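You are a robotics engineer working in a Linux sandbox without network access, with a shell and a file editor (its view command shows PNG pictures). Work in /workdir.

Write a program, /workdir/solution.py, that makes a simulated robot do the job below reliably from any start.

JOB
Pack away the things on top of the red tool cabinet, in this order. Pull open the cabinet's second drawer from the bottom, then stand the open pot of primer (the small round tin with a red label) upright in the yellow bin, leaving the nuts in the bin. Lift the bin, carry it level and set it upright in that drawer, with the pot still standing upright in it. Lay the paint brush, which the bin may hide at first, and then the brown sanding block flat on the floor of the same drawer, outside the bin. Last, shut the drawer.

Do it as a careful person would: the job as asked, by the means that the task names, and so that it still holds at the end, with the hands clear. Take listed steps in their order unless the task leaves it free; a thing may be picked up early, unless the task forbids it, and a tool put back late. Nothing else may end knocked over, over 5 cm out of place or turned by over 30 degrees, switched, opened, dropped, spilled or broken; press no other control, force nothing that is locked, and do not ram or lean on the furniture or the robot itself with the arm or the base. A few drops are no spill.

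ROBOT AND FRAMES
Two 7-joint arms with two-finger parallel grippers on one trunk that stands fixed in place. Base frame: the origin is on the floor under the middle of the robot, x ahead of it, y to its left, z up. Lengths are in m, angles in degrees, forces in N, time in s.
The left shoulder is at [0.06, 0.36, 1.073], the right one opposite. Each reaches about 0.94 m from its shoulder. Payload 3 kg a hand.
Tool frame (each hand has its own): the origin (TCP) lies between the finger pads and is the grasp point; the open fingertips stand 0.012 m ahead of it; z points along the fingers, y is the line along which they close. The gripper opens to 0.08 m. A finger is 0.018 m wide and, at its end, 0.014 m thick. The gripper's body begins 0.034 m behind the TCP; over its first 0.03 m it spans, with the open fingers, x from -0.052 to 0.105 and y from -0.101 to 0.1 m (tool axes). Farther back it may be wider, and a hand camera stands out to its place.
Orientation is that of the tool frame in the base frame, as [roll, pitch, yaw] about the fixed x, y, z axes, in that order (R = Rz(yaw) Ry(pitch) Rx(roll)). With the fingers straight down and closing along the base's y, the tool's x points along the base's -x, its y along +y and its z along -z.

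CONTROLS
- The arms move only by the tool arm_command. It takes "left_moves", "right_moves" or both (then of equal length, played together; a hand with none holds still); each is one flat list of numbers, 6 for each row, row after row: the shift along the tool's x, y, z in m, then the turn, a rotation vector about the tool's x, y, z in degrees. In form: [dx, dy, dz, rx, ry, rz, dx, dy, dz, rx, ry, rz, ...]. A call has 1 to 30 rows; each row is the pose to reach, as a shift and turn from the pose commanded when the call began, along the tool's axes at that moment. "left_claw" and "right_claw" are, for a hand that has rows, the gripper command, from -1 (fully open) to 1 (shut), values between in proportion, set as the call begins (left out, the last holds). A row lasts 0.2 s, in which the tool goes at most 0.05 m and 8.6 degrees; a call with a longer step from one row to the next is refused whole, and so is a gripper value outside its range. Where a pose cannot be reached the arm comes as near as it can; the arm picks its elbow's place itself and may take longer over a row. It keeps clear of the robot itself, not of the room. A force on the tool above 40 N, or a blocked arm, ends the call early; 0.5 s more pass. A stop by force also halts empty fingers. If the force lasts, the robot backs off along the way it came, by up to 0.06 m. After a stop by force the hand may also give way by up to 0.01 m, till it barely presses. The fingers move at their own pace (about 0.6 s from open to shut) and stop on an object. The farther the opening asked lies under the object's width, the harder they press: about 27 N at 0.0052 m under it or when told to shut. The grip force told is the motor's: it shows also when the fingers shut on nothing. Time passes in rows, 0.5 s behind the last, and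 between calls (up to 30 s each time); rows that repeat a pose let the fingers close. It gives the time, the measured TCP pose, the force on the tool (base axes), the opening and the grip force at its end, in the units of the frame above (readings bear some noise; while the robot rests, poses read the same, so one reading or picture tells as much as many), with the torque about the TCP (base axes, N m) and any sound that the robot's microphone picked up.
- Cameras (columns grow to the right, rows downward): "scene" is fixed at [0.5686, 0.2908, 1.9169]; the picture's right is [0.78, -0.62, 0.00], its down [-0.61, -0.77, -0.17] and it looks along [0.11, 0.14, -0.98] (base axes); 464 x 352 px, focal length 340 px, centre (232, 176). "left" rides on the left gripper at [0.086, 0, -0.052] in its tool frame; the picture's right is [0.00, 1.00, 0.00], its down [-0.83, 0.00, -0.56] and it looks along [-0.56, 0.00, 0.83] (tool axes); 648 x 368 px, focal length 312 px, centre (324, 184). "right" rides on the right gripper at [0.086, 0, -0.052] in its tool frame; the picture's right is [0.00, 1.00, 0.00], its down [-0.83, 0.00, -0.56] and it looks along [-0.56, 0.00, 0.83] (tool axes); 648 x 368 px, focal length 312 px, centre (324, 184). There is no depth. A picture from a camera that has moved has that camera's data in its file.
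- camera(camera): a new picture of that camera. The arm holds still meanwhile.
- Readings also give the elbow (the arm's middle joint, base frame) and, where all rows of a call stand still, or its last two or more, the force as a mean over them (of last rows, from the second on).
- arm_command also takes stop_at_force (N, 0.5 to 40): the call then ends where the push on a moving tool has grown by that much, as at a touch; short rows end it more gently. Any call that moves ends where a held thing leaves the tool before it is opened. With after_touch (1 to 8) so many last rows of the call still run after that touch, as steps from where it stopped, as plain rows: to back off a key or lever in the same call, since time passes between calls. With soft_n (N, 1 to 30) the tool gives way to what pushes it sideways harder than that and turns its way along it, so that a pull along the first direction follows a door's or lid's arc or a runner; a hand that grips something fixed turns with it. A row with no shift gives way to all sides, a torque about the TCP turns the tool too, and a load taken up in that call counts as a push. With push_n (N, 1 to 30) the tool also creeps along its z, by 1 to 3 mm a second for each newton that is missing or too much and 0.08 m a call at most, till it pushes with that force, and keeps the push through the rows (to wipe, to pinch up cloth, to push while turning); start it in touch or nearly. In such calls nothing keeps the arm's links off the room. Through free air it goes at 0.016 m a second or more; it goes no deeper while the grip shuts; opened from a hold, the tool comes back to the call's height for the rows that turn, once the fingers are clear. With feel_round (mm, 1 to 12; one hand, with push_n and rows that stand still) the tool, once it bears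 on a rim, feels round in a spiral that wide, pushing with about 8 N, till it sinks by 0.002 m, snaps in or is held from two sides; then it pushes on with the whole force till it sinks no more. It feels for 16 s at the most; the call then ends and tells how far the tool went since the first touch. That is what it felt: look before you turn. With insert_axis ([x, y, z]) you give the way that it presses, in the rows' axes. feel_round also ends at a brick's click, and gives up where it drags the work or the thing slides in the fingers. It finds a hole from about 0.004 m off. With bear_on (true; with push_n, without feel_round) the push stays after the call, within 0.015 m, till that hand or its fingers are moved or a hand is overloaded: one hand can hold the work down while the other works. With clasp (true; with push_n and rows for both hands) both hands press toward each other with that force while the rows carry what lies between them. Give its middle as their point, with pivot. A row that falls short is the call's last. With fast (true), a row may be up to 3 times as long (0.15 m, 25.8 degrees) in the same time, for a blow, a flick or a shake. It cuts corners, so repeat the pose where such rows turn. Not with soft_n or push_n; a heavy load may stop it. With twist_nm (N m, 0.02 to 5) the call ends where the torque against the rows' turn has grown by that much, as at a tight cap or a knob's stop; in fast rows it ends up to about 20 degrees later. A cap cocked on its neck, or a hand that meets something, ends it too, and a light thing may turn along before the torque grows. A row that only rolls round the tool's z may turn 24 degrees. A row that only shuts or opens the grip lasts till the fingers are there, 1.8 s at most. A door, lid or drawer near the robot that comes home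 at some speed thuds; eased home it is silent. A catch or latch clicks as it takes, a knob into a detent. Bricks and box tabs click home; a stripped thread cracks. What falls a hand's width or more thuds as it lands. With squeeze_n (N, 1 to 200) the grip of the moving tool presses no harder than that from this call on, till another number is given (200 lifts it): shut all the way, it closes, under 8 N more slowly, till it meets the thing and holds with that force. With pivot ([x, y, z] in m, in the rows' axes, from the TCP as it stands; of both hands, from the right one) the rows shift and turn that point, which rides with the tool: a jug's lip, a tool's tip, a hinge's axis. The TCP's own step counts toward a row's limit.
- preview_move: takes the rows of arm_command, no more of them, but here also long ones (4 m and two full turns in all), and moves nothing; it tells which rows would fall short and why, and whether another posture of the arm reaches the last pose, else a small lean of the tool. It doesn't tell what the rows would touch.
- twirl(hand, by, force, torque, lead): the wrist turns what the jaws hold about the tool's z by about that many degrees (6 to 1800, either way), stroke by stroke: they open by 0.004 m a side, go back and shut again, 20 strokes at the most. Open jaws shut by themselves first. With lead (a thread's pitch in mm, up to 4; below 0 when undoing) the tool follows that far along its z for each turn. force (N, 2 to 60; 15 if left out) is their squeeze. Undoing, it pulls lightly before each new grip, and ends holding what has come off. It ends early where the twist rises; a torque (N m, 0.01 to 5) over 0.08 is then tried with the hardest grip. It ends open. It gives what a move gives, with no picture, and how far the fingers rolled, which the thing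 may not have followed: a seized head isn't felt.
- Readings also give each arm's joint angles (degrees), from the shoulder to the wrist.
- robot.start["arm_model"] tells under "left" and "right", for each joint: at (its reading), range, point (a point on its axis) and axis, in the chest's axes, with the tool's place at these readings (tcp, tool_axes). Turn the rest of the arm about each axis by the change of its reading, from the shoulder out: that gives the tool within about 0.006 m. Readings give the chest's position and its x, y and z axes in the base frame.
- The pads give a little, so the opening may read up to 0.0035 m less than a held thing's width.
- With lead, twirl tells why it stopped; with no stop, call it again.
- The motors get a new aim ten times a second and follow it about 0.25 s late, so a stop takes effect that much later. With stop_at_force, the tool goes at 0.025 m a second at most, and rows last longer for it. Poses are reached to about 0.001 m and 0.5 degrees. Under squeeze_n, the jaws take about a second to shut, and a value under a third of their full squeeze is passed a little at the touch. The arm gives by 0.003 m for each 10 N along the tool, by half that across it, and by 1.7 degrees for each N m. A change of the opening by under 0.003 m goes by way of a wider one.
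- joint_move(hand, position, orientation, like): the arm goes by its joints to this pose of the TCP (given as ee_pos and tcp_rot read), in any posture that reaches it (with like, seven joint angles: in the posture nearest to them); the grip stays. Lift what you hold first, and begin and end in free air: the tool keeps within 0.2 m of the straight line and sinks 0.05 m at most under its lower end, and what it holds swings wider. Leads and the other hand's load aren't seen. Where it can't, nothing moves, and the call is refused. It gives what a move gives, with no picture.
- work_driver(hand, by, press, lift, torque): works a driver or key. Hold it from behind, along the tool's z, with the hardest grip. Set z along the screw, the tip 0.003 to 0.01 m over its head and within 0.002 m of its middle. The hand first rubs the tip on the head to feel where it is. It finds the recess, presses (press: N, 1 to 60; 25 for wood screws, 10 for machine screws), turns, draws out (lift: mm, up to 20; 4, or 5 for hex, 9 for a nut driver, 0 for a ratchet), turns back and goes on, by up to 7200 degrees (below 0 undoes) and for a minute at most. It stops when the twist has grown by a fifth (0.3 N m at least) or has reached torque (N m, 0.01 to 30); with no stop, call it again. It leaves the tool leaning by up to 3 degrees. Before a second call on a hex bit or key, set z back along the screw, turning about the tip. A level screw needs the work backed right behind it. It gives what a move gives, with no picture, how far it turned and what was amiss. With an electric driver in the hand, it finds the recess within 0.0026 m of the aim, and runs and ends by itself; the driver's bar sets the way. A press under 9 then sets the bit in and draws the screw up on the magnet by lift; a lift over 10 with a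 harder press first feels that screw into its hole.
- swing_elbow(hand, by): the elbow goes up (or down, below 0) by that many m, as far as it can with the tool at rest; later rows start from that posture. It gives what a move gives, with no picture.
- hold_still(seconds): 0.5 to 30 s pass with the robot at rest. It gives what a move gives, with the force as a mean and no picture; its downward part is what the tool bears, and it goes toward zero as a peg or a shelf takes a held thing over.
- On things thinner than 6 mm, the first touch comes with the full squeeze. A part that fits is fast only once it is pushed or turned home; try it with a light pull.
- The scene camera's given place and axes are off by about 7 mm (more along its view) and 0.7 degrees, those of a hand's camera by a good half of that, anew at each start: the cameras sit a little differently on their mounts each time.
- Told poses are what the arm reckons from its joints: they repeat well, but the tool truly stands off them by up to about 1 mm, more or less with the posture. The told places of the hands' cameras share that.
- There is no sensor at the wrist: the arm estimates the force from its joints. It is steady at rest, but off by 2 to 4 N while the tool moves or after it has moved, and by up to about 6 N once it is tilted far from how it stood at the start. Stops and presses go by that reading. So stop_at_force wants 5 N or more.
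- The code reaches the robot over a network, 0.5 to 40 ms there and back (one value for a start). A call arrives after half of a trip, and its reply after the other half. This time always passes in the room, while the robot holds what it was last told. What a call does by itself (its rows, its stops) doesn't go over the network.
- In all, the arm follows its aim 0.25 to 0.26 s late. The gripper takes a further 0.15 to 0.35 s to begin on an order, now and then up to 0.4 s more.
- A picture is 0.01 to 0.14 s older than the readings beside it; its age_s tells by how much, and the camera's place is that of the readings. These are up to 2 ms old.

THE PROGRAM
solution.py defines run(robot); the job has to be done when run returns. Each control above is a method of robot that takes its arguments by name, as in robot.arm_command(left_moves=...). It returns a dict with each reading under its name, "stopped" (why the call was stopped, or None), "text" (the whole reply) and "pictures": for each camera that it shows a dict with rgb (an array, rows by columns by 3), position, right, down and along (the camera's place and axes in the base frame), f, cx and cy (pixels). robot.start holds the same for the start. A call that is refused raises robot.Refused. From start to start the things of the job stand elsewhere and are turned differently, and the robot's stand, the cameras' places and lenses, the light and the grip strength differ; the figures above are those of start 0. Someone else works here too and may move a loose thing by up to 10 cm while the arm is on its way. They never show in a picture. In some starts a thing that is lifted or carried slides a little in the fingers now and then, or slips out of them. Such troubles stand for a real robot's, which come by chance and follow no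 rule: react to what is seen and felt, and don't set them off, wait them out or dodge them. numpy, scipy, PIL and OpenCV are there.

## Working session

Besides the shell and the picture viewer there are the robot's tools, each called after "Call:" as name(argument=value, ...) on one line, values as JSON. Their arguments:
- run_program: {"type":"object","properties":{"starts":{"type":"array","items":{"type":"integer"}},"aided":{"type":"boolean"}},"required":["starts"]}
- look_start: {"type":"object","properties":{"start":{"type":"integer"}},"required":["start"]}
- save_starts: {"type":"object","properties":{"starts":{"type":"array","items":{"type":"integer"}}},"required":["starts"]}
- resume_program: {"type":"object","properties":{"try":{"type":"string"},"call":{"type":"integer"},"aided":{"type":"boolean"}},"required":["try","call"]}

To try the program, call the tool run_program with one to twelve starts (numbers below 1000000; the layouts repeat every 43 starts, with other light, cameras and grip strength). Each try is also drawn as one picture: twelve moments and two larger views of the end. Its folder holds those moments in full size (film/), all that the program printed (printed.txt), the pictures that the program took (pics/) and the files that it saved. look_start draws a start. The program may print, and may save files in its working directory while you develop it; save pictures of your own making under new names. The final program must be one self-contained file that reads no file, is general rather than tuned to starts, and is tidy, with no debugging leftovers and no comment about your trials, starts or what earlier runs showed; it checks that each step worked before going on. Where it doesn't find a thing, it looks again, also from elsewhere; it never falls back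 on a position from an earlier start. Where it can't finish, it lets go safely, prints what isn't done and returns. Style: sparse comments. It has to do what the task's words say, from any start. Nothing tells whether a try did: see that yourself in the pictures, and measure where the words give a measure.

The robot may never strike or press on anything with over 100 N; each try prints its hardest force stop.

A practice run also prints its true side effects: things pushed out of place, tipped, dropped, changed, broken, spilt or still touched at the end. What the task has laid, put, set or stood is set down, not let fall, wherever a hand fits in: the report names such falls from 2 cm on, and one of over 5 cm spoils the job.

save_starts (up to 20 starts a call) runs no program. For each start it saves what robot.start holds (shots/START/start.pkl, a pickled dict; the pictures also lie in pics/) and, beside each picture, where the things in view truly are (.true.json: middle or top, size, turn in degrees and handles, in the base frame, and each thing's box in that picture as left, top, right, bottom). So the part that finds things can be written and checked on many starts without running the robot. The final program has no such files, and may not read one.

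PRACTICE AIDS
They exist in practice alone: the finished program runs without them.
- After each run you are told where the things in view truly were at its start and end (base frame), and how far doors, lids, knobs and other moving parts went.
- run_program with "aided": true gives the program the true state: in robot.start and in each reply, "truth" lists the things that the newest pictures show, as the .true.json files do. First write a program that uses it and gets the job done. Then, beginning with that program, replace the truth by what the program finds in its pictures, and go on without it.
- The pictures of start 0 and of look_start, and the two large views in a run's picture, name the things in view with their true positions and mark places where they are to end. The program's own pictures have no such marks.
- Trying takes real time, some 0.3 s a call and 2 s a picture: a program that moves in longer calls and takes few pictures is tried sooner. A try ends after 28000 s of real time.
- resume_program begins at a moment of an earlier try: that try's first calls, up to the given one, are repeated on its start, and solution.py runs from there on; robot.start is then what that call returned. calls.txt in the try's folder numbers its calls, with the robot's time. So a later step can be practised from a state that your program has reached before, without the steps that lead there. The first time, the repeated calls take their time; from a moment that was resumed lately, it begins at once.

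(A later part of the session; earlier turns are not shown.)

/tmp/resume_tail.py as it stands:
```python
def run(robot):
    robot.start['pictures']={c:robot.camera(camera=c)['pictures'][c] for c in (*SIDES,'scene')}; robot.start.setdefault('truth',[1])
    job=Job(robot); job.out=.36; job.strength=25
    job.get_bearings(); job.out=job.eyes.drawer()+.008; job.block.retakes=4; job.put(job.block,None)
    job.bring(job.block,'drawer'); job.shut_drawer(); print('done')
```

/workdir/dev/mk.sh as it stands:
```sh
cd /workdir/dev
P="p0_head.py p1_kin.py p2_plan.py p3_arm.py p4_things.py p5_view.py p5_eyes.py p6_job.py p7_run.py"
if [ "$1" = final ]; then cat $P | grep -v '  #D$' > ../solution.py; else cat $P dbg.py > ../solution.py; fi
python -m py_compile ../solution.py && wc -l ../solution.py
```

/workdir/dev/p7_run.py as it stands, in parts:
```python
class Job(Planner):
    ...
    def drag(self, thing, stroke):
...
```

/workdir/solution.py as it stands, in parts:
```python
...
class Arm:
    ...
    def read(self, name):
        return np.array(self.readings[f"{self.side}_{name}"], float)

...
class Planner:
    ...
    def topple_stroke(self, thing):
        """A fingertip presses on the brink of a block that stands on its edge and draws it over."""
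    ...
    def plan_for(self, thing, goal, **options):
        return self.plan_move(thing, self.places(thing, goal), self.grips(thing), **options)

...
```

```bash
cd /workdir; ls runs/058_start242/film runs/050_start242/film; ls runs/050_start242/pics | head -5;  ls runs/050_start242/pics | tail -3
python - <<'E'
from PIL import Image
import glob
a=sorted(glob.glob('runs/050_start242/pics/*_scene.png'))
ims=[a[0],a[-1],'runs/058_start242/pics/643_scene.png']
out=Image.new('RGB',(1200,3*330))
for i,f in enumerate(ims):
    out.paste(Image.open(f).crop((120,170,380,250)).resize((1040,320),Image.LANCZOS),(0,i*330))
out.save('/tmp/cmp.png'); print(ims)
E
```

```text
runs/050_start242/film:
00_0s.png
01_31s.png
02_75s.png
03_115s.png
04_162s.png
05_224s.png
06_304s.png
07_389s.png
08_441s.png
09_485s.png
10_533s.png
11_639s.png

runs/058_start242/film:
00_575s.png
01_578s.png
02_582s.png
03_602s.png
04_655s.png
05_699s.png
06_737s.png
07_800s.png
08_849s.png
09_878s.png
10_919s.png
11_963s.png
000_left.json
000_left.png
000_right.json
000_right.png
000_scene.json
398_left.png
401_left.json
401_left.png
['runs/050_start242/pics/000_scene.png', 'runs/050_start242/pics/365_scene.png', 'runs/058_start242/pics/643_scene.png']
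```

View /tmp/cmp.png

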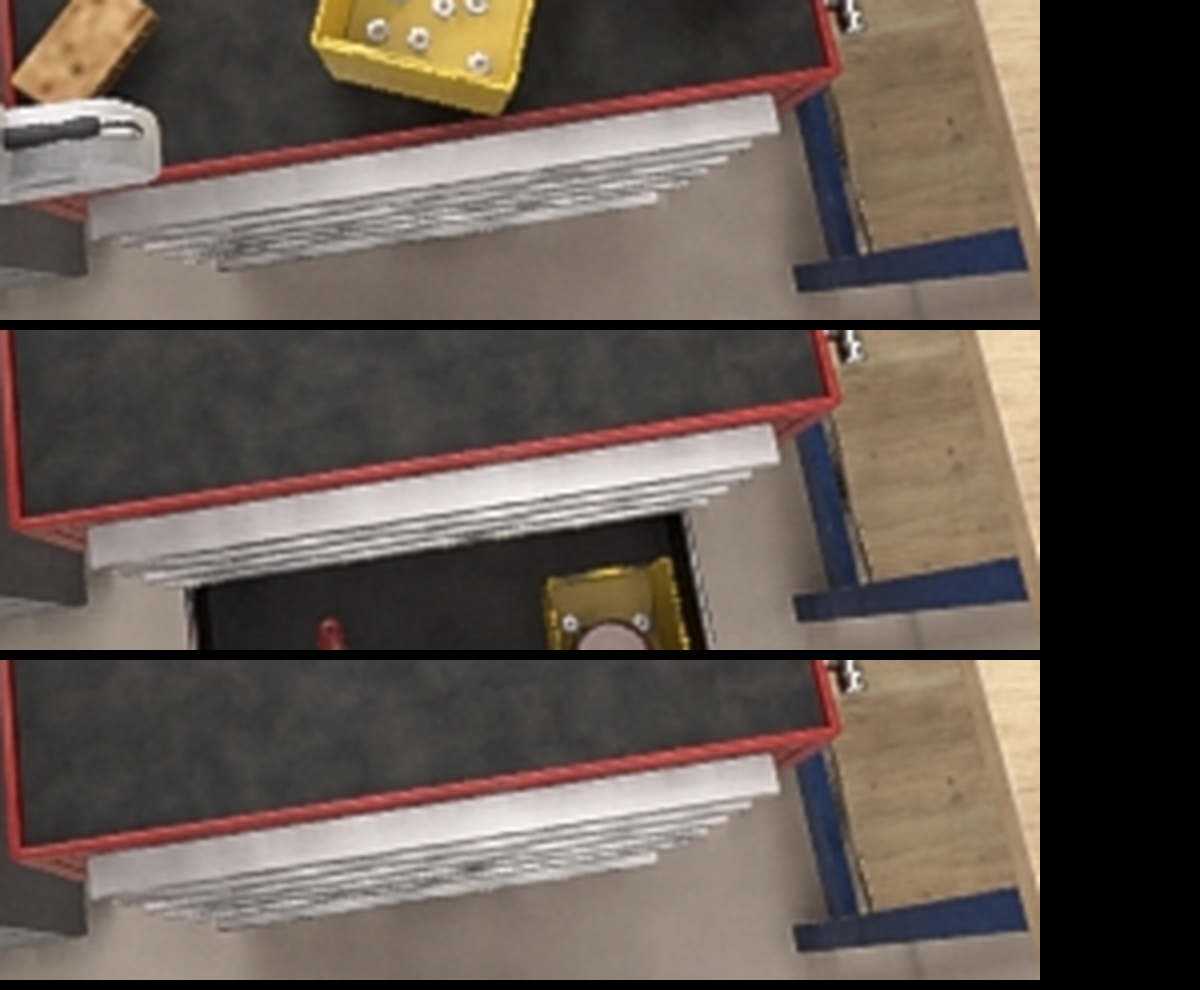

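```bash
cd /workdir; python - <<'E'
from PIL import Image
import numpy as np
a=np.float32(Image.open('runs/050_start242/pics/000_scene.png').convert('RGB'))
b=np.float32(Image.open('runs/058_start242/pics/643_scene.png').convert('RGB'))
for x in (190,230,270):
    print(x); print(a[215:245,x-2:x+3,1].mean(1).round().astype(int)); print(b[215:245,x-2:x+3,1].mean(1).round().astype(int))
E
diff solution.py runs/058_start242/solution.py && echo same; ls runs/058_start242/*.txt; grep -rn "21.4" runs/058_start242/*.txt | head -3 | cut -c1-200
```

```text
190
[172 174 175 177 182 186 173 106 166 163 109 155 123 126 131 132 150 112
 128 127  99 104 106 105 104 105 105 105 105 105]
[184 187 191 192 197 203 189 119 164 162 129 175 133 130 128 154 167 131
 146 144 117 109 111 111 109 110 111 113 113 112]
230
[195 120 149 150 122 162 132 162 158 176 146 155 168 162  92  84  92  93
  94  96  97 101 103 103 104 104 104 104 105 104]
[209 130 178 163 126 172 153 182 168 134 115 169 185 177 102  98 104 104
 105 106 108 111 112 113 113 113 114 115 115 114]
270
[137 182 151 146 135 161 168 145 109 113 114 114 114 113 113 113 114 114
 113 114 114 115 115 116 118 118 118 119 119 121]
[157 197 170 177 147 167 180 155 117 120 122 123 124 124 126 127 128 129
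 130 131 131 131 132 131 130 129 129 129 130 131]
same
runs/058_start242/calls.txt
runs/058_start242/log.txt
runs/058_start242/printed.txt
runs/058_start242/calls.txt:221:221 419.7 s camera
```

Call:
resume_program(try="050_start242", call=329, aided=true)

```text
start 242: the program ran to its end; ended at 969 s after 269 calls; force stops 0; side effects: none; picture: runs/059_start242/film.png
truly, at the start (base frame, m): fifth tool cabinet drawer middle [0.715, -0.25, 0.433], slid to 0.0 (shut 0.0, open 0.375); primer pot middle [0.724, -0.488, 0.997], turned -169.0 degrees; nut bin top [0.733, -0.283, 0.964], turned 68.0 degrees; nut bin middle [0.733, -0.283, 1.022], turned 68.0 degrees; paint brush middle [0.97, -0.253, 0.968], turned 107.0 degrees; sanding block middle [0.703, 0.019, 0.975], turned 138.0 degrees; nut middle [0.736, -0.326, 0.968], turned -98.0 degrees; nut middle [0.76, -0.344, 0.968], turned -61.0 degrees
truly, at the end (base frame, m): fifth tool cabinet drawer middle [0.715, -0.25, 0.433], slid to -0.0 (shut 0.0, open 0.375); primer pot middle [0.776, -0.441, 0.415], turned -121.0 degrees; nut bin middle [0.769, -0.445, 0.429], turned 90.0 degrees; paint brush middle [0.768, -0.1, 0.374], turned -179.0 degrees; sanding block middle [0.773, -0.22, 0.381], turned -179.0 degrees
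truly, parts that move: fifth tool cabinet drawer slides from 0 (shut) to 375 (open) mm: 0 at the start, 0 to 364.6 on the way, -0 at the end; top tool cabinet drawer slides from 0 (shut) to 375 (open) mm: 0 at the start, 0 to 0 on the way, 0 at the end; second tool cabinet drawer slides from 0 (shut) to 375 (open) mm: 0 at the start, 0 to 0 on the way, 0 at the end; third tool cabinet drawer slides from 0 (shut) to 375 (open) mm: 0 at the start, 0 to 0 on the way, 0 at the end; fourth tool cabinet drawer slides from 0 (shut) to 375 (open) mm: 0 at the start, 0 to 0 on the way, 0 at the end; right steel cupboard door turns from 0 (shut) to 105 (open) degrees: 0 at the start, 0 to 0 on the way, 0 at the end
done
```

```bash
cd /workdir; grep -n "OUT\|SEE\|DRAG\|PLAN\|HELD" runs/058_start242/log.txt | cut -c1-230; echo; grep -n "OUT\|SEE\|DRAG\|PLAN\|HELD" runs/059_start242/log.txt | cut -c1-230
```

```text
11:SEE #11 r pot-  LOST | bin- d0.69/0.12 LOST | brush-  LOST | block-  LOST
17:SEE #18 s pot+ d0.66/0.41/0.07 d0.91/0.45/0.16 17mm 0d WRONG | bin+ d0.79/0.62 8mm 1d | brush+ d0.98/0.70 11mm 0d | block- d0.59/0.06 LOST
24:SEE #24 r pot-  17mm 0d WRONG | bin- n0.96/0.08 8mm 1d | brush-  11mm 0d | block-  LOST
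27:SEE #27 r pot-  17mm 0d WRONG | bin-  8mm 1d | brush-  11mm 0d | block-  LOST
32:SEE #32 r pot- n0.85/0.15/0.05 17mm 0d WRONG | bin+ n0.82/0.19 8mm 1d | brush-  11mm 0d | block-  LOST
46:SEE #46 l pot+ n1.00/0.94/0.22 0mm 0d | bin+ n0.90/0.79 2mm 1d | brush+ n0.97/0.87 4mm 0d | block- d0.50/0.47 LOST
51:SEE #51 l pot+ n0.98/0.93/0.22 1mm 0d | bin+ n0.89/0.72 2mm 1d | brush+ n0.97/0.82 2mm 1d | block-  LOST
54:SEE #54 l pot+ n1.00/0.44/0.21 0mm 0d | bin+ n0.94/0.85 2mm 1d | brush+ n0.97/0.87 2mm 0d | block-  LOST
61:SEE #62 s pot+ n0.78/0.42/0.17 0mm 0d | bin+ n0.79/0.63 2mm 1d | brush+ n0.98/0.73 2mm 0d | block- d0.71/0.10 d0.78/0.52 d0.71/0.10 LOST
68:SEE #68 r pot-  0mm 0d | bin- n0.96/0.08 2mm 1d | brush-  2mm 0d | block-  LOST
71:SEE #71 r pot-  0mm 0d | bin-  2mm 1d | brush-  2mm 0d | block-  LOST
76:SEE #76 r pot- n0.95/0.17/0.05 0mm 0d | bin+ n0.85/0.19 2mm 1d | brush-  2mm 0d | block- d0.79/0.03 LOST
94:SEE #94 l pot+ n1.00/0.94/0.23 1mm 0d | bin+ n0.90/0.78 2mm 1d | brush+ n0.98/0.86 4mm 0d | block+ d0.88/0.80 d0.88/0.80 2mm -0d TILT90
113:DRAG sanding block
114:SEE #113 r block+ d0.59/0.64 d0.99/0.95 n0.99/0.95 3mm -0d TILT90
129:SEE #128 s pot+ n0.80/0.42/0.17 1mm 0d | bin+ n0.79/0.63 2mm 1d | brush+ n0.99/0.73 4mm 0d | block- d0.70/0.10 d0.84/0.59 n0.84/0.59 d0.84/0.59 LOST
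136:SEE #134 r pot-  1mm 0d | bin- n0.97/0.01 2mm 1d | brush-  4mm 0d | block-  LOST
139:SEE #137 r pot-  1mm 0d | bin-  2mm 1d | brush-  4mm 0d | block-  LOST
144:SEE #142 r pot+ n0.95/0.20/0.11 1mm 0d | bin+ n0.93/0.38 2mm 1d | brush-  4mm 0d | block- d0.83/0.08 d0.83/0.08 LOST
157:SEE #155 l pot+ n1.00/0.95/0.22 0mm 0d | bin+ n0.90/0.78 2mm 1d | brush+ n0.97/0.92 4mm 1d | block+ d0.90/0.83 d0.90/0.83 2mm -1d TILT90
173:DRAG sanding block
174:SEE #171 r block+ d0.55/0.57 d0.99/0.94 n0.99/0.94 3mm -0d TILT90
188:SEE #185 s pot+ n0.79/0.42/0.17 0mm 0d | bin+ n0.79/0.63 2mm 1d | brush+ n0.98/0.74 4mm 1d | block+ d0.82/0.64 d0.78/0.72 n0.78/0.72 4mm 10d WRONG TILT180
198:DRAG sanding block
199:SEE #195 r block+ d0.91/0.89 d0.80/0.77 d0.91/0.89 5mm 0d TILT180
209:SEE #205 s pot+ n0.78/0.42/0.17 0mm 0d | bin+ n0.78/0.63 2mm 1d | brush+ n0.98/0.74 4mm 1d | block+ d0.82/0.68 d0.78/0.71 n0.82/0.68 5mm 0d TILT180
210:SEE #206 s pot+ n0.79/0.41/0.17 0mm 0d | bin+ n0.79/0.64 2mm 1d | brush+ n0.98/0.71 4mm 1d | block+ n0.81/0.67 5mm 0d TILT180
238:OUT belief 0.220 seen 0.213 true 0.3646
265:OUT belief 0.000 seen None true 0.3646

11:SEE #11 r pot-  LOST | bin- d0.79/0.13 LOST | brush-  LOST | block-  LOST
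17:SEE #18 s pot+ d0.66/0.39/0.07 d0.91/0.45/0.15 17mm 0d WRONG | bin+ d0.79/0.63 6mm 0d | brush+ d0.98/0.74 13mm 0d | block- d0.61/0.06 LOST
24:SEE #24 r pot-  17mm 0d WRONG | bin- n0.98/0.08 6mm 0d | brush-  13mm 0d | block-  LOST
27:SEE #27 r pot-  17mm 0d WRONG | bin-  6mm 0d | brush-  13mm 0d | block-  LOST
32:SEE #32 r pot- n0.85/0.12/0.05 17mm 0d WRONG | bin+ n0.83/0.19 6mm 0d | brush-  13mm 0d | block-  LOST
46:SEE #46 l pot+ n1.00/0.94/0.23 0mm 0d | bin+ n0.90/0.78 2mm 1d | brush+ n0.98/0.90 4mm 0d | block-  LOST
51:SEE #51 l pot+ n0.98/0.94/0.21 1mm 0d | bin+ n0.89/0.72 2mm 1d | brush+ n0.96/0.82 2mm 0d | block-  LOST
54:SEE #54 l pot+ n1.00/0.45/0.19 1mm 0d | bin+ n0.94/0.85 2mm 1d | brush+ n0.97/0.90 2mm 1d | block-  LOST
61:SEE #62 s pot+ n0.78/0.40/0.17 1mm 0d | bin+ n0.79/0.64 2mm 1d | brush+ n0.98/0.74 2mm 1d | block- d0.71/0.08 d0.78/0.52 d0.71/0.08 LOST
68:SEE #68 r pot-  1mm 0d | bin- n0.99/0.08 2mm 1d | brush-  2mm 1d | block-  LOST
71:SEE #71 r pot-  1mm 0d | bin-  2mm 1d | brush-  2mm 1d | block-  LOST
76:SEE #76 r pot- n0.94/0.18/0.05 1mm 0d | bin+ n0.82/0.18 2mm 1d | brush-  2mm 1d | block- d0.95/0.03 d0.93/0.06 d0.95/0.03 LOST
89:SEE #89 l pot+ n1.00/0.94/0.23 0mm 0d | bin+ n0.89/0.78 2mm 1d | brush+ n0.98/0.89 4mm 1d | block+ d0.50/0.47 d0.91/0.83 d0.91/0.83 2mm 1d TILT90
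106:DRAG sanding block
107:SEE #106 r block+ d0.54/0.55 d0.99/0.95 n0.99/0.95 3mm -0d TILT90
121:SEE #120 s pot+ n0.79/0.42/0.17 0mm 0d | bin+ n0.79/0.64 2mm 1d | brush+ n0.98/0.75 4mm 1d | block+ d0.77/0.65 d0.77/0.66 n0.77/0.66 5mm 1d TILT180
130:DRAG sanding block
131:SEE #129 r block+ d0.98/0.97 d0.64/0.85 d0.98/0.97 0mm 1d TILT180
144:SEE #142 s pot+ n0.78/0.42/0.17 0mm 0d | bin+ n0.79/0.63 2mm 1d | brush+ n0.98/0.74 4mm 1d | block- d0.76/0.64 d0.75/0.68 n0.77/0.61 d0.76/0.64 LOST
151:SEE #148 r pot-  0mm 0d | bin- n0.96/0.02 2mm 1d | brush-  4mm 1d | block-  LOST
154:SEE #151 r pot-  0mm 0d | bin-  2mm 1d | brush-  4mm 1d | block-  LOST
159:SEE #156 r pot+ n0.95/0.21/0.11 0mm 0d | bin+ n0.94/0.40 2mm 1d | brush-  4mm 1d | block- d0.92/0.04 d0.97/0.08 d0.92/0.04 LOST
172:SEE #169 l pot+ n1.00/0.95/0.23 0mm 0d | bin+ n0.90/0.78 3mm 1d | brush+ n0.97/0.95 5mm 0d | block+ d0.93/0.87 d0.69/0.87 d0.93/0.87 1mm -1d TILT180
173:PLAN sanding block right cost 1.06 grasp [0.    0.    0.017] tilt 12 place [-0.162  0.03   0.366] 180 (0.04, 0.02, 0.0, 0.0) 23 cpu 38
192:SEE #188 s pot+ n0.79/0.41/0.17 0mm 0d | bin+ n0.77/0.61 3mm 1d | brush- n0.88/0.03 5mm 0d | block- d0.74/0.08 d0.73/0.15 n0.74/0.08 1mm -1d TILT180
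193:SEE #189 r block+ d0.98/0.98 d0.62/0.82 n0.98/0.97 2mm -1d TILT180
198:HELD lifted sanding block [0.372, -0.217, 0.401] tilt 180 slid [-1. -0. -0.] w 0.0617 pot tilt 0
201:HELD advance sanding block [0.403, -0.221, 0.422] tilt 180 slid [-1.  0. -1.] w 0.0617 pot tilt 0
202:SEE #198 s pot+ n0.79/0.41/0.16 0mm 0d | bin+ n0.78/0.62 3mm 1d | brush- n0.96/0.10 5mm 0d
203:SEE #199 r pot-  0mm 0d | bin- n0.80/0.00 3mm 1d | brush+ n0.89/0.63 6mm -5d
205:HELD advance sanding block [0.403, -0.221, 0.411] tilt 180 slid [-1.  0. -0.] w 0.0617 pot tilt 0
207:HELD down sanding block [0.403, -0.22, 0.381] tilt 180 slid [-1.  1. -0.] w 0.0617 pot tilt 0
218:SEE #214 s pot+ n0.80/0.42/0.16 [0.404, -0.441, 0.379]1 | bin+ n0.79/0.63 [0.399, -0.447, 0.366]1 | brush+ n0.98/0.75 [0.401, -0.105, 0.366]175 | block+ n0.87/0.66 [0.402, -0.221, 0.366]-180
219:SEE #215 s pot+ n0.78/0.41/0.17 [0.404, -0.441, 0.379]1 | bin+ n0.79/0.64 [0.399, -0.447, 0.366]1 | brush+ n0.97/0.71 [0.401, -0.105, 0.366]175 | block+ n0.86/0.66 [0.402, -0.221, 0.366]-180
247:OUT belief 0.220 seen 0.213 true 0.2209
270:OUT belief 0.000 seen None true -0.0
```

```bash
cd /workdir; bash dev/mk.sh final >/dev/null; cp solution.py /tmp/v10_try.py; diff dev/final_v9.py /tmp/v10_try.py; sed -n 130,306p dev/p5_eyes.py
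```

```text
621c621
<     press_points, looks, period, least_fit = (), (), 360, .7
---
>     press_points, looks, period, least_fit, on_edge = (), (), 360, .7, False
624c624
<         self.pose, self.error, self.fell, self.detours = None, np.inf, False, 0
---
>         self.pose, self.error, self.retakes, self.detours = None, np.inf, 0, 0
713,714c713,714
<     name, half, height, weight, period = "sanding block", (.055, .031), .03, 0.5, 180
<     looks = (([corners((-.0545, .0545), (-.0305, .0305), (.003, .028))], (-.5, 1, 0, -.3, -1)),)
---
>     """It lies flat, but a fall into the drawer may leave it standing on a long edge."""
>     name, weight, period = "sanding block", 0.5, 180
716a717,727
>     def __init__(self, on_edge=False):
>         super().__init__()
>         self.set_stance(on_edge)
> 
>     def set_stance(self, on_edge):
>         y, z = (.015, .062) if on_edge else (.031, .03)
>         self.on_edge, self.half, self.height = on_edge, (.055, y), z
>         whole, top = ([corners((-.0545, .0545), (.0005 - y, y - .0005), (low, z - .002))] for low in (.003, z - .004))
>         tan = (-.5, 1, 0, -.3, -1)
>         self.looks = ((top, tan), (whole, (0, 1, 0, 0, 0))) if on_edge else ((whole, tan),)
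> 
1086c1097
<         areas = {"top": Area(job.cabinet @ shift(.26, 0, MAT), (.216, .326))}
---
>         areas = {} if thing.on_edge else {"top": Area(job.cabinet @ shift(.26, 0, MAT), (.216, .326))}
1113a1125,1133
>     def judge_stance(self, view, thing):
>         """Notes whether the block lies flat or stands on its edge, if the view shows that."""
>         sightings = [self.discover(view, Block(on_edge)) for on_edge in (False, True)]
>         lying, standing = (s.fit if s else 0 for s in sightings)
>         on_edge = standing > lying + .03
>         if any(sightings) and on_edge != thing.on_edge:
>             thing.set_stance(on_edge)
>             self.job.put(thing, None)
> 
1115a1136,1137
>         if thing is self.job.block and thing.retakes > 0:
>             self.judge_stance(view, thing)
1319a1342,1354
>     def topple_stroke(self, thing):
>         """A fingertip presses on the brink of a block that stands on its edge and draws it over."""
>         strokes, boxes = [], self.boxes(without=thing)
>         for side, yaw in itertools.product((0, 180), range(0, 360, 15)):
>             T = thing.pose @ turn("z", side)
>             room = clearance([T @ shift(y=.046)], Block().balls(), boxes[2:])[0]
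>             keys = [T @ pointing(0, y, thing.height + z, yaw, 0)
>                     for y, z in ((.014, .09), (.014, .024), (.014, .012), (.054, .012))]
>             spare = self.tool_gaps(keys, boxes, finger_balls(0)).min()
>             if room > 0 and spare > .004:
>                 strokes += [(strain(room, .06) + strain(spare, .03), arm, through(keys), keys) for arm in self.arms]
>         return self.best_stroke(strokes, boxes, 5)
> 
1849,1850c1884,1886
<         thing.fell = not plan.arm.holds()
<         if place is None or thing.fell:
---
>         fell = not plan.arm.holds()
>         thing.retakes = 4 if fell else 0
>         if place is None or fell:
1883,1884c1919,1920
<             there, fell, thing.fell = self.place_of(thing) == goal, thing.fell, False
<             if there and not fell:
---
>             there = self.place_of(thing) == goal
>             if there and thing.retakes <= 0:
1886c1922,1925
<             if plan := self.plan_for(thing, goal, effort=70 + 20 * attempt):
---
>             thing.retakes -= 1
>             if thing.on_edge:
>                 self.drag(thing, self.topple_stroke(thing))
>             elif plan := self.plan_for(thing, goal, effort=70 + 20 * attempt):
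def sight(view, thing, area, guess=None):
    """The best match of a thing that stands in an area. One that is turned like the guess is preferred."""
    window, evidence = evidence_for(view, thing, area)
    back, limit = inv(area.T), np.add(area.half, .015 - thing.half[1])

    def at(x):
        return flat(*apply(area.T, (*np.clip(apply(back, (*x[:2], 0))[:2], -limit, limit), 0)), x[2])

    def score(x):
        T = at(x)
        total = sum(view.total(image, parts, T) for image, (parts, _) in zip(evidence, thing.looks))
        if guess is not None and abs(wrap(x[2] - yaw_of(guess))) < 45:
            total *= 1 + .04 * np.sum((T[:3, 3] - view.eye) ** 2)
        return total - 1e3 * np.hypot(*T[:2, 3] - x[:2])

    steps = np.array([.016, .016, 8 if thing.period else 0])
    matches = [climb(score, x, steps, 3) for turned in first_guesses(view, thing, area, evidence[0])
               for x in sorted(turned, key=score)[-4:]]
    matches = [climb(score, x, steps / 6, 3) for _, x in sorted(matches, key=lambda m: m[0])[-2:]]
    guesses = [] if guess is None else [(*guess[:2, 3], yaw_of(guess))]
    matches += [climb(score, x, steps / 3, 4) for x in guesses]
    if matches and isinstance(thing, Bin):
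        matches.append(climb(score, max(matches, key=lambda m: m[0])[1] + (0, 0, 180), steps / 2, 5))
    best, x = max(matches, key=lambda m: m[0], default=(0, None))
    if best <= 0:
        return Sighting(None, 0, 0, 0)
    clear, T = 1, at(x)
    if isinstance(thing, Pot):
        clear, T = max((polish_pot(view, at(x), window) for x in [x] + guesses), key=lambda m: m[0])
    parts, whole = thing.looks[0][0], view.stencil(thing.outline(), T)
    halo = 2 * int(.012 * view.f / np.linalg.norm(T[:3, 3] - view.eye)) + 3
    inside = view.stencil(parts, T)
    around = cv2.dilate(whole, np.ones((halo, halo))) - cv2.dilate(whole, np.ones((3, 3)))
    good, bad, stray = ((evidence[0] * mask).clip(0).sum() for mask in (inside, -1.0 * inside, around))
    return Sighting(T, good / (good + bad + stray + 1), good / view.area_of(parts, T), clear)


def plausible(thing, sighting, expected):
    """Whether a match is the thing. More is asked of one that lies where the thing was not expected."""
    least = (thing.least_fit, .18, .085) if expected else (thing.least_fit + .14, .4, .12)
    return np.greater(sighting[1:], least).all()


def absent(view, thing, area):
    """Whether the picture plainly shows that a thing is not where it was."""
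    parts = thing.looks[0][0]
    against = np.float32(evidence_for(view, thing, area)[1][0] < 0)
    return view.total(against, parts, thing.pose) > .5 * view.area_of(parts, thing.pose)


class Eyes:
    """Keeps what a job knows of the room in step with the pictures."""

    def __init__(self, job):
        self.job = job
        self.corrections = {"scene": np.eye(4)}
        for arm in job.arms:
            self.corrections[arm.side] = hand_correction(self.picture(arm.side), arm.T, arm.opening)

    def picture(self, camera):
        return SHOT(self, camera)  #D
        return self.job.robot.camera(camera=camera)["pictures"][camera]

    def view(self, camera):
        view = View(self.picture(camera), self.corrections[camera])
        for arm in self.job.arms:
            body = moved(arm.T, finger_balls(arm.opening)) if arm.side == camera else arm.body()
            view.hide(body=body + (0, 0, 0, .003 if arm.side == camera else .012))
        return view

    def find_cabinet(self):
        """A first, rough place of the cabinet from the scene camera. Tells whether it was found."""
        view = self.view("scene")
        _, self.job.cabinet, sides = fit_rim(view, guess_cabinet(view), (.007, .7), (.05, 5))
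        CAB(self, "find", sides)  #D
        return np.sort(sides)[1] > .15

    def measure_cabinet(self, arm):
        """Its exact place from a hand camera above it. Tells whether enough of its rim was seen."""
        view = self.view(arm.side)
        change, C, sides = fit_rim(view, self.job.cabinet, (.0007, .3), (.03, 3), pose(inv(arm.mount)[:3, 3]))
        if min(sides[:2].max(), sides[2:].max()) < .4 or gap(C, self.job.cabinet)[0] > .05:
            CAB(self, "measure FAILED", sides)  #D
            return False
        self.job.cabinet = C
        CAB(self, "measure", sides)  #D
        self.corrections[arm.side] = self.corrections[arm.side] @ change
        self.update(view, self.job.things)
        return True

    def align_scene(self):
        change, _, sides = fit_rim(self.view("scene"), self.job.cabinet, (.007, .7), (.0005, .05))
        if np.sort(sides)[1] > .15:
            self.corrections["scene"] = self.corrections["scene"] @ change

    def areas(self, thing):
        job = self.job
        areas = {} if thing.on_edge else {"top": Area(job.cabinet @ shift(.26, 0, MAT), (.216, .326))}
        if job.out > .15:
            areas["drawer"] = Area(job.cabinet @ shift((DRAWER_FRONT + .06 - job.out) / 2, 0, DRAWER_FLOOR),
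                                   ((job.out + .06 - DRAWER_FRONT) / 2, .285))
        if thing is job.pot and job.bin.pose is not None:
            areas["bin"] = Area(job.bin.pose @ shift(z=NUTS), (.11, .068), YELLOW)
        return areas

    def discover(self, view, thing):
        """The best plain sighting of a thing wherever it may stand, or None."""
        found = [(name == "bin", sight(view, thing, area)) for name, area in self.areas(thing).items()]
        SIGHT(thing, found)  #D
        found = [(inside, s.fit * s.shown ** .3, s) for inside, s in found if plausible(thing, s, expected=False)]
        return max(found, key=lambda f: f[:2])[2] if found else None

    def recognise(self, view, thing):
        """A sighting of a thing at or near its last place, or None. Forgets that place if it is plainly empty."""
        area = self.areas(thing).get(self.job.place_of(thing))
        if area is None:
            return None
        sighting = sight(view, thing, area, thing.pose)
        SIGHT(thing, [("near", sighting)])  #D
        if sighting.pose is not None:
            way = gap(sighting.pose, thing.pose)[0]
            if way < .14 and plausible(thing, sighting, expected=way < .03):
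                return sighting
        if absent(view, thing, area):
            self.job.put(thing, None)
        return None

    def judge_stance(self, view, thing):
        """Notes whether the block lies flat or stands on its edge, if the view shows that."""
        sightings = [self.discover(view, Block(on_edge)) for on_edge in (False, True)]
        lying, standing = (s.fit if s else 0 for s in sightings)
        on_edge = standing > lying + .03
        if any(sightings) and on_edge != thing.on_edge:
            thing.set_stance(on_edge)
            self.job.put(thing, None)

    def follow(self, view, thing):
        """Moves a thing to where the view shows it. Tells whether it was seen."""
        if thing is self.job.block and thing.retakes > 0:
            self.judge_stance(view, thing)
        sighting = None if thing.pose is None else self.recognise(view, thing)
        if thing.pose is None:
            sighting = self.discover(view, thing)
        if sighting is None:
            return False
        T, before = sighting.pose, thing.pose
        error = .005 * np.linalg.norm(T[:3, 3] - view.eye) / sighting.shown ** 2
        if before is not None:
            spin = wrap((yaw_of(T) - yaw_of(before)) * 360 / thing.period) * thing.period / 360 if thing.period else 0
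            T = flat(*T[:3, 3], yaw_of(before) + spin)
            if error > 1.5 * thing.error and gap(T, before)[0] + np.radians(abs(spin)) * thing.half[0] < 2.5 * error:
                return True
        self.job.put(thing, T, error)
        return True

    def update(self, view, things):
        """Follows some things in a view. Gives those that were seen."""
        job, seen = self.job, []
        fixed = furniture(job.cabinet, job.out)
        view.hide(fixed[:1] + fixed[6:12] + STAND)
        rim = view.stencil([corners(*spans, (MAT, RIM)) for spans in (
            ((.02, .046), (-.35, .35)), ((.475, .5), (-.35, .35)),
            ((.02, .5), (-.35, -.324)), ((.02, .5), (.324, .35)))], job.cabinet)
        view.colours = np.where(rim & (view.colours == RED), CABINET, view.colours)
        for thing in (job.bin, job.pot, job.block, job.brush):
            if thing in things and self.follow(view, thing):
                seen.append(thing)
            if thing is job.bin and thing.pose is not None:
                view.hide(thing.boxes())
            if thing is job.pot and thing.pose is not None:
                view.cover(thing, thing.pose)
        CHECK(self, view, things, seen)  #D
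        return seen

    def survey(self, camera="scene"):
        return self.update(self.view(camera), self.job.things)
```

```bash
cd /workdir; sed -n 260,420p dev/p7_run.py; sed -n 1,90p dev/p7_run.py
```

```text
        """A plan from where a thing is held: to the same place if that is still good, else to another."""
        arm, place, fresh = plan.arm, plan.place, None
        if goal == "bin":
            place = min((T for _, T in self.places(thing, goal)), key=lambda T: gap(T, plan.place)[1], default=None)
        if place is not None:
            fresh = self.trace(thing, arm, plan.grasp, place, plan.style._replace(spin=0), arm.q, True,
                               plan.trail[plan.over:])
        for other in dict.fromkeys([goal, "top"]):
            if fresh is None:
                LOG("REPLAN", other)  #D
                goal = other
                fresh = self.plan_move(thing, self.places(thing, goal, arm), [(0, arm, plan.grasp)], arm.q)
        return fresh, goal

    def set_down(self, thing, arm, height):
        """Lowers a thing that hangs about so high till it bears. One that touches early is pressed flat."""
        resting = shift(z=-height) @ arm.T
        for push in (5, 9, 9, 9):
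            before, limit = arm.T[2, 3], push + .9 * self.weight_of(thing)
            stopped = arm.slide(shift(z=-.012) @ resting, step=.0015, stop_at_force=limit)
            if not stopped or arm.T[2, 3] < resting[2, 3] + .008 or push > 5 and arm.T[2, 3] > before - .003:
                return

    def transport(self, thing, plan, goal):
        """Lifts a gripped thing, carries it over its place, looks at that once more and lowers it.

        Gives the place, or None if the thing did not get there."""
        arm, lifted = plan.arm, plan.taken + 1
        if not self.lift(thing, plan):
            LOG("NOT LIFTED")  #D
            return None
        if not self.advance(thing, plan, lifted, plan.over):
            if arm.holds():
                reached = np.argmin([gap(T, arm.T)[0] for T in plan.path[lifted:plan.over + 1]])
                LOG("BACK")  #D
                self.advance(thing, plan, lifted + reached, lifted)
            return None
        for _ in range(4):
            self.look_ahead(thing, plan)
            DROP(self, thing, plan, goal)  #D
            plan, goal = self.replan(thing, plan, goal)
            if plan is None:
                break
            guard = {"stop_at_force": 8} if goal == "bin" else {}
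            if gap(plan.path[plan.over], arm.T)[0] < .025 and self.advance(thing, plan, 0, plan.low, **guard):
                return plan.place
            if not arm.holds() or not self.advance(thing, plan, 0, plan.over):
                break
        return None

    def release(self, thing, plan, place):
        """Sets a thing down at the place that it hangs over, or else where it is, and frees the hand."""
        if plan.arm.holds():
            self.set_down(thing, plan.arm, self.drop_of(thing) if place is None else LOWERING)
            HELD(self, thing, plan, "down")  #D
        fell = not plan.arm.holds()
        thing.retakes = 4 if fell else 0
        if place is None or fell:
            self.put(thing, shift(z=-self.drop_of(thing)) @ thing.pose)
        else:
            self.put(thing, place, .006)
        self.let_go(plan)

    def drop_of(self, thing):
        """How high a held thing hangs over the mat or the drawer's floor."""
        x, _, z = apply(inv(self.cabinet), thing.pose[:3, 3])
        return z - (MAT if x > .03 and z > MAT - .1 else DRAWER_FLOOR)

    def move(self, thing, plan, goal):
        NOTE(self, thing, plan)  #D
        try:
            aimed = self.aim(thing, plan)
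        except Trouble:
            aimed = None
        if aimed and self.take(thing, aimed):
            place = None
            try:
                place = self.transport(thing, aimed, goal)
            finally:
                self.release(thing, aimed, place)
            thing.detours += goal == "top"
        else:
            LOG("FAILED", "aim" if not aimed else "take")  #D
            self.failed.append(plan.path[plan.taken])

    def bring(self, thing, goal):
        """Moves a thing to the bin or the drawer. One that fell there is taken up again and set down properly."""
        needed = (self.bin, self.pot) if thing in (self.bin, self.pot) else (thing,)
        for attempt in range(16):
            self.find(*needed)
            if thing is self.bin and self.place_of(self.pot) != "bin":
                raise Trouble("the pot no longer stands in the bin")
            there = self.place_of(thing) == goal
            if there and thing.retakes <= 0:
                return
            thing.retakes -= 1
            if thing.on_edge:
                self.drag(thing, self.topple_stroke(thing))
            elif plan := self.plan_for(thing, goal, effort=70 + 20 * attempt):
                self.move(thing, plan, goal)
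            elif there:
                return
            elif stroke := self.drag_stroke(thing):
                self.drag(thing, stroke)
            elif detour := self.plan_detour(thing, goal):
                self.move(*detour, "top")
            else:
                raise Trouble(f"no arm can move the {thing.name}")
        raise Trouble(f"the {thing.name} did not get into the {goal}")

    def give_up(self):
        """Frees the hands; loads have been set down by then."""
        try:
            for arm in self.arms:
                arm.grip(arm.opening + .02)
                if arm.parked is not None:
                    self.park(arm)
        except (Trouble, self.robot.Refused) as trouble:
            print(f"An arm stays where it is: {trouble}.")


def persist(step, tries=4):
    """Does a step, and takes it up anew where an arm was blocked on its way."""
    for _ in range(tries - 1):
        with contextlib.suppress(Blocked):
            return step()
        LOG("BLOCKED")  #D
    return step()


def run(robot):
    job = Job(robot)
    steps = [("find the tool cabinet", job.get_bearings),
             ("open the drawer", job.open_drawer),
             ("stand the pot in the bin", lambda: job.bring(job.pot, "bin")),
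             ("set the bin in the drawer", lambda: job.bring(job.bin, "drawer")),
             ("lay the brush in the drawer", lambda: job.bring(job.brush, "drawer")),
             ("lay the sanding block in the drawer", lambda: job.bring(job.block, "drawer")),
             ("shut the drawer", job.shut_drawer)]
    for i, (_, step) in enumerate(steps):
        try:
            persist(step)
        except (Trouble, robot.Refused) as trouble:
            job.give_up()
            print(f"Stopped: {trouble}. Not done: {', '.join(name for name, _ in steps[i:])}.")
            return
    print("All things are packed away and the drawer is shut.")


class Job(Planner):
    """Does the steps in their order, and looks before and after each."""

    def __init__(self, robot):
        readings = dict(robot.start, **robot.hold_still(seconds=.5))
        super().__init__([Arm(robot, side, readings) for side in SIDES], [Pot(), Bin(), Brush(), Block()])
        self.robot, self.readings = robot, readings

    def go(self, arm, goals):
        """Moves an empty hand to one of some postures, wide of the loose things where it can."""
        goals = np.atleast_2d(goals)
        for grow in (.1, .04, .005, 0):
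            space = Space(arm.kin, self.boxes(grow=grow), self.other(arm).body(), arm.riding())
            if grow == 0 or space.room(np.vstack([arm.q, goals])).min() > 0:
                way = space.route(arm.q, goals, 200 if grow else 6000)
                if way:
                    return arm.travel(way)
        raise Blocked(f"no free way for the {arm.side} arm")

    def choose_parking(self):
        """For each arm a folded posture that is out of the way and out of the scene camera's view."""
        eye = self.robot.start["pictures"]["scene"]["position"]
        watched = apply(self.cabinet, [(x, y, z) for y in np.linspace(-.33, .33, 7) for x, z in (
            (.03, MAT), (.25, MAT), (.47, MAT), (-.3, HANDLE), (-.15, DRAWER_FLOOR))])
        lines = np.linspace(watched, eye, 30)
        for arm in self.arms:
            q = np.array([(a, b, 0, c, 0, 180 - b - c, d) for a in range(-90, 31, 15)
                          for b, c in ((-45, 150), (-60, 150), (-70, 150)) for d in (-60, 0, 60)], float)
            space = Space(arm.kin, furniture(self.cabinet, .375), np.zeros((0, 4)), arm.riding())
            centres, radii, _ = arm.kin.body(q, arm.riding())
            hidden = [(np.linalg.norm(lines[:, :, None] - c, axis=3) < radii).any((0, 2)).mean() for c in centres]
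            inward = (np.sign(arm.kin.shoulder[1]) * centres[..., 1] - radii).min(1)
            forward = (apply(inv(self.cabinet), centres)[..., 0] + radii).max(1)
            cost = 8 * np.array(hidden) + 3 * strain(space.room(q)) + 3 * strain(inward, .2) + forward
            arm.parked = q[np.argmin(cost + np.abs(q - arm.q).sum(1) / 2000)]

    def park(self, *arms):
        for arm in sorted(arms or self.arms, key=lambda a: -a.T[0, 3]):
            if np.abs(arm.q - arm.parked).max() > 10:
                self.go(arm, arm.parked)

    def looks_at(self, target, span, count):
        """Takes a hand camera to several places that see a target, and yields its arm at each."""
        used = []
        for _ in range(count):
            arm, postures = self.viewpoint(target, span, used) or (None, None)
            if arm is None:
                return
            self.park(self.other(arm))
            self.go(arm, postures)
            used.append((arm.T @ arm.mount)[:3, 3])
            yield arm

    def search(self, thing):
        """Looks for a thing with a hand camera from several sides. Tells whether it was seen."""
        LOG("SEARCH", thing.name)  #D
        hints = (thing, self.bin) if thing is self.pot else (thing,)
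        spots = [(t.pose[:3, 3], .35) for t in hints if t.pose is not None][:1]
        spots.append((apply(self.cabinet, (.25, 0, MAT)), .45))
        if self.out > .15:
            spots.append((apply(self.cabinet, (.02 - self.out / 2, 0, DRAWER_FLOOR)), .45))
        return any(thing in self.eyes.survey(arm.side) for spot in spots for arm in self.looks_at(*spot, 3))

    def find(self, *things):
        self.park()
        seen = self.eyes.survey()
        for thing in things:
            if thing not in seen and not self.search(thing):
                raise Trouble(f"the {thing.name} is not to be seen standing on the cabinet or in the drawer")

    def get_bearings(self):
        self.eyes.find_cabinet()
        self.choose_parking()
        self.park()
        if not any(self.eyes.find_cabinet() for _ in range(2)) or not any(
                map(self.eyes.measure_cabinet, self.looks_at(apply(self.cabinet, (.25, 0, MAT)), .47, 4))):
            raise Trouble("the tool cabinet was not found")
        self.park()
        self.eyes.align_scene()
        self.eyes.survey()
        for thing in self.things:
            if thing.pose is None:
                self.search(thing)

    def begin(self, stroke, opening):
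        if stroke is None:
            raise Trouble("no arm can make the stroke")
```

```bash
cd /workdir; python - <<'E'
import re
p='dev/p7_run.py'; s=open(p).read()
old='''            thing.retakes -= 1
            if thing.on_edge:
                self.drag(thing, self.topple_stroke(thing))
            elif plan := self.plan_for(thing, goal, effort=70 + 20 * attempt):
'''
new='''            if thing.on_edge:
                self.drag(thing, self.topple_stroke(thing))
                continue
            thing.retakes -= 1
            if plan := self.plan_for(thing, goal, effort=70 + 20 * attempt):
'''
assert old in s
s=s.replace(old,new).replace("thing.retakes = 4 if fell else 0","thing.retakes = 3 if fell else 0")
open(p,'w').write(s)
E
grep -n "TESTDROP" dev/dbg.py; sed -i 's/^TESTDROP *= *True/TESTDROP=False/' dev/dbg.py; bash dev/mk.sh; cat /tmp/resume_tail.py | sed 's/retakes=4/retakes=3/' >> solution.py; tail -7 solution.py; python -c "import solution"
```

```text
57:TESTDROP=True; _DROPPED=set()
59:    if TESTDROP and goal=='drawer' and th in (job.brush,job.block) and th.name not in _DROPPED:
60:        _DROPPED.add(th.name); LOG('TESTDROP',th.name); plan.arm.grip(.08); job.squeeze(plan.arm)
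2059 ../solution.py
    LOG('PLAN',thing.name,plan.arm.side,'cost %.2f'%plan.cost,'grasp',g[:3,3].round(3),'tilt %.0f'%np.degrees(np.arcsin(g[2,0])),'place',P[:3,3].round(3),'%.0f'%yaw_of(P),tuple(float(v) for v in plan.style),len(plan.path),'cpu %.0f'%_tm.process_time())
_N[0]=1
def run(robot):
    robot.start['pictures']={c:robot.camera(camera=c)['pictures'][c] for c in (*SIDES,'scene')}; robot.start.setdefault('truth',[1])
    job=Job(robot); job.out=.36; job.strength=25
    job.get_bearings(); job.out=job.eyes.drawer()+.008; job.block.retakes=3; job.put(job.block,None)
    job.bring(job.block,'drawer'); job.shut_drawer(); print('done')
```

Call:
resume_program(try="050_start242", call=329, aided=true)

```text
start 242: the program ran to its end; ended at 923 s after 226 calls; force stops 0; side effects: none; picture: runs/060_start242/film.png
truly, at the start (base frame, m): fifth tool cabinet drawer middle [0.715, -0.25, 0.433], slid to 0.0 (shut 0.0, open 0.375); primer pot middle [0.724, -0.488, 0.997], turned -169.0 degrees; nut bin top [0.733, -0.283, 0.964], turned 68.0 degrees; nut bin middle [0.733, -0.283, 1.022], turned 68.0 degrees; paint brush middle [0.97, -0.253, 0.968], turned 107.0 degrees; sanding block middle [0.703, 0.019, 0.975], turned 138.0 degrees; nut middle [0.736, -0.326, 0.968], turned -98.0 degrees; nut middle [0.76, -0.344, 0.968], turned -61.0 degrees
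truly, at the end (base frame, m): fifth tool cabinet drawer middle [0.715, -0.25, 0.433], slid to -0.0 (shut 0.0, open 0.375); primer pot middle [0.775, -0.441, 0.415], turned -121.0 degrees; nut bin middle [0.769, -0.445, 0.429], turned 90.0 degrees; paint brush middle [0.768, -0.1, 0.374], turned -179.0 degrees; sanding block middle [0.731, -0.219, 0.381], turned 99.0 degrees
truly, parts that move: fifth tool cabinet drawer slides from 0 (shut) to 375 (open) mm: 0 at the start, 0 to 364.6 on the way, -0 at the end; top tool cabinet drawer slides from 0 (shut) to 375 (open) mm: 0 at the start, 0 to 0 on the way, 0 at the end; second tool cabinet drawer slides from 0 (shut) to 375 (open) mm: 0 at the start, 0 to 0 on the way, 0 at the end; third tool cabinet drawer slides from 0 (shut) to 375 (open) mm: 0 at the start, 0 to 0 on the way, 0 at the end; fourth tool cabinet drawer slides from 0 (shut) to 375 (open) mm: 0 at the start, 0 to 0 on the way, 0 at the end; right steel cupboard door turns from 0 (shut) to 105 (open) degrees: 0 at the start, 0 to 0 on the way, 0 at the end; left steel cupboard door turns from 0 (shut) to 105 (open) degrees: 0 at the start, 0 to 0 on the way, 0 at the end
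done
```

```bash
cd /workdir; bash dev/mk.sh final; cp solution.py dev/final_v10.py; awk 'length>120{print FILENAME": "FNR}' solution.py; grep -n "#D\|truth\|LOG(\|open(\|pickle\|DROP(" solution.py; python -m pyflakes solution.py 2>&1 | head; grep -n "#" solution.py | head -40; python -c "import solution; print('ok')"; head -30 solution.py
```

```text
1973 ../solution.py
python3.13: No module named pyflakes
15:# ---------------------------------------------------------------- geometry
124:# ---------------------------------------------------------------- the arms
261:# ---------------------------------------------------------------- planning round obstacles
449:# ---------------------------------------------------------------- driving the robot
569:# ---------------------------------------------------------------- the cabinet and the things
570:# The cabinet's frame lies on the floor under the middle of the handles: x into the cabinet, y to the left.
733:# ---------------------------------------------------------------- pictures
877:# ---------------------------------------------------------------- finding things
1191:# ---------------------------------------------------------------- the job
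ok
"""Packs the things on the red tool cabinet into its second drawer from the bottom."""
import contextlib
import itertools
from collections import namedtuple

import cv2
import numpy as np
from scipy.optimize import least_squares
from scipy.spatial.transform import Rotation

UP = np.array([0.0, 0.0, 1.0])
SIDES = ("left", "right")


# ---------------------------------------------------------------- geometry

def unit(v):
    v = np.asarray(v, float)
    return v / np.linalg.norm(v, axis=-1, keepdims=True)


def pose(p=(0, 0, 0), R=None):
    T = np.eye(4)
    T[:3, 3] = p
    if R is not None:
        T[:3, :3] = R
    return T


def shift(x=0.0, y=0.0, z=0.0):
```

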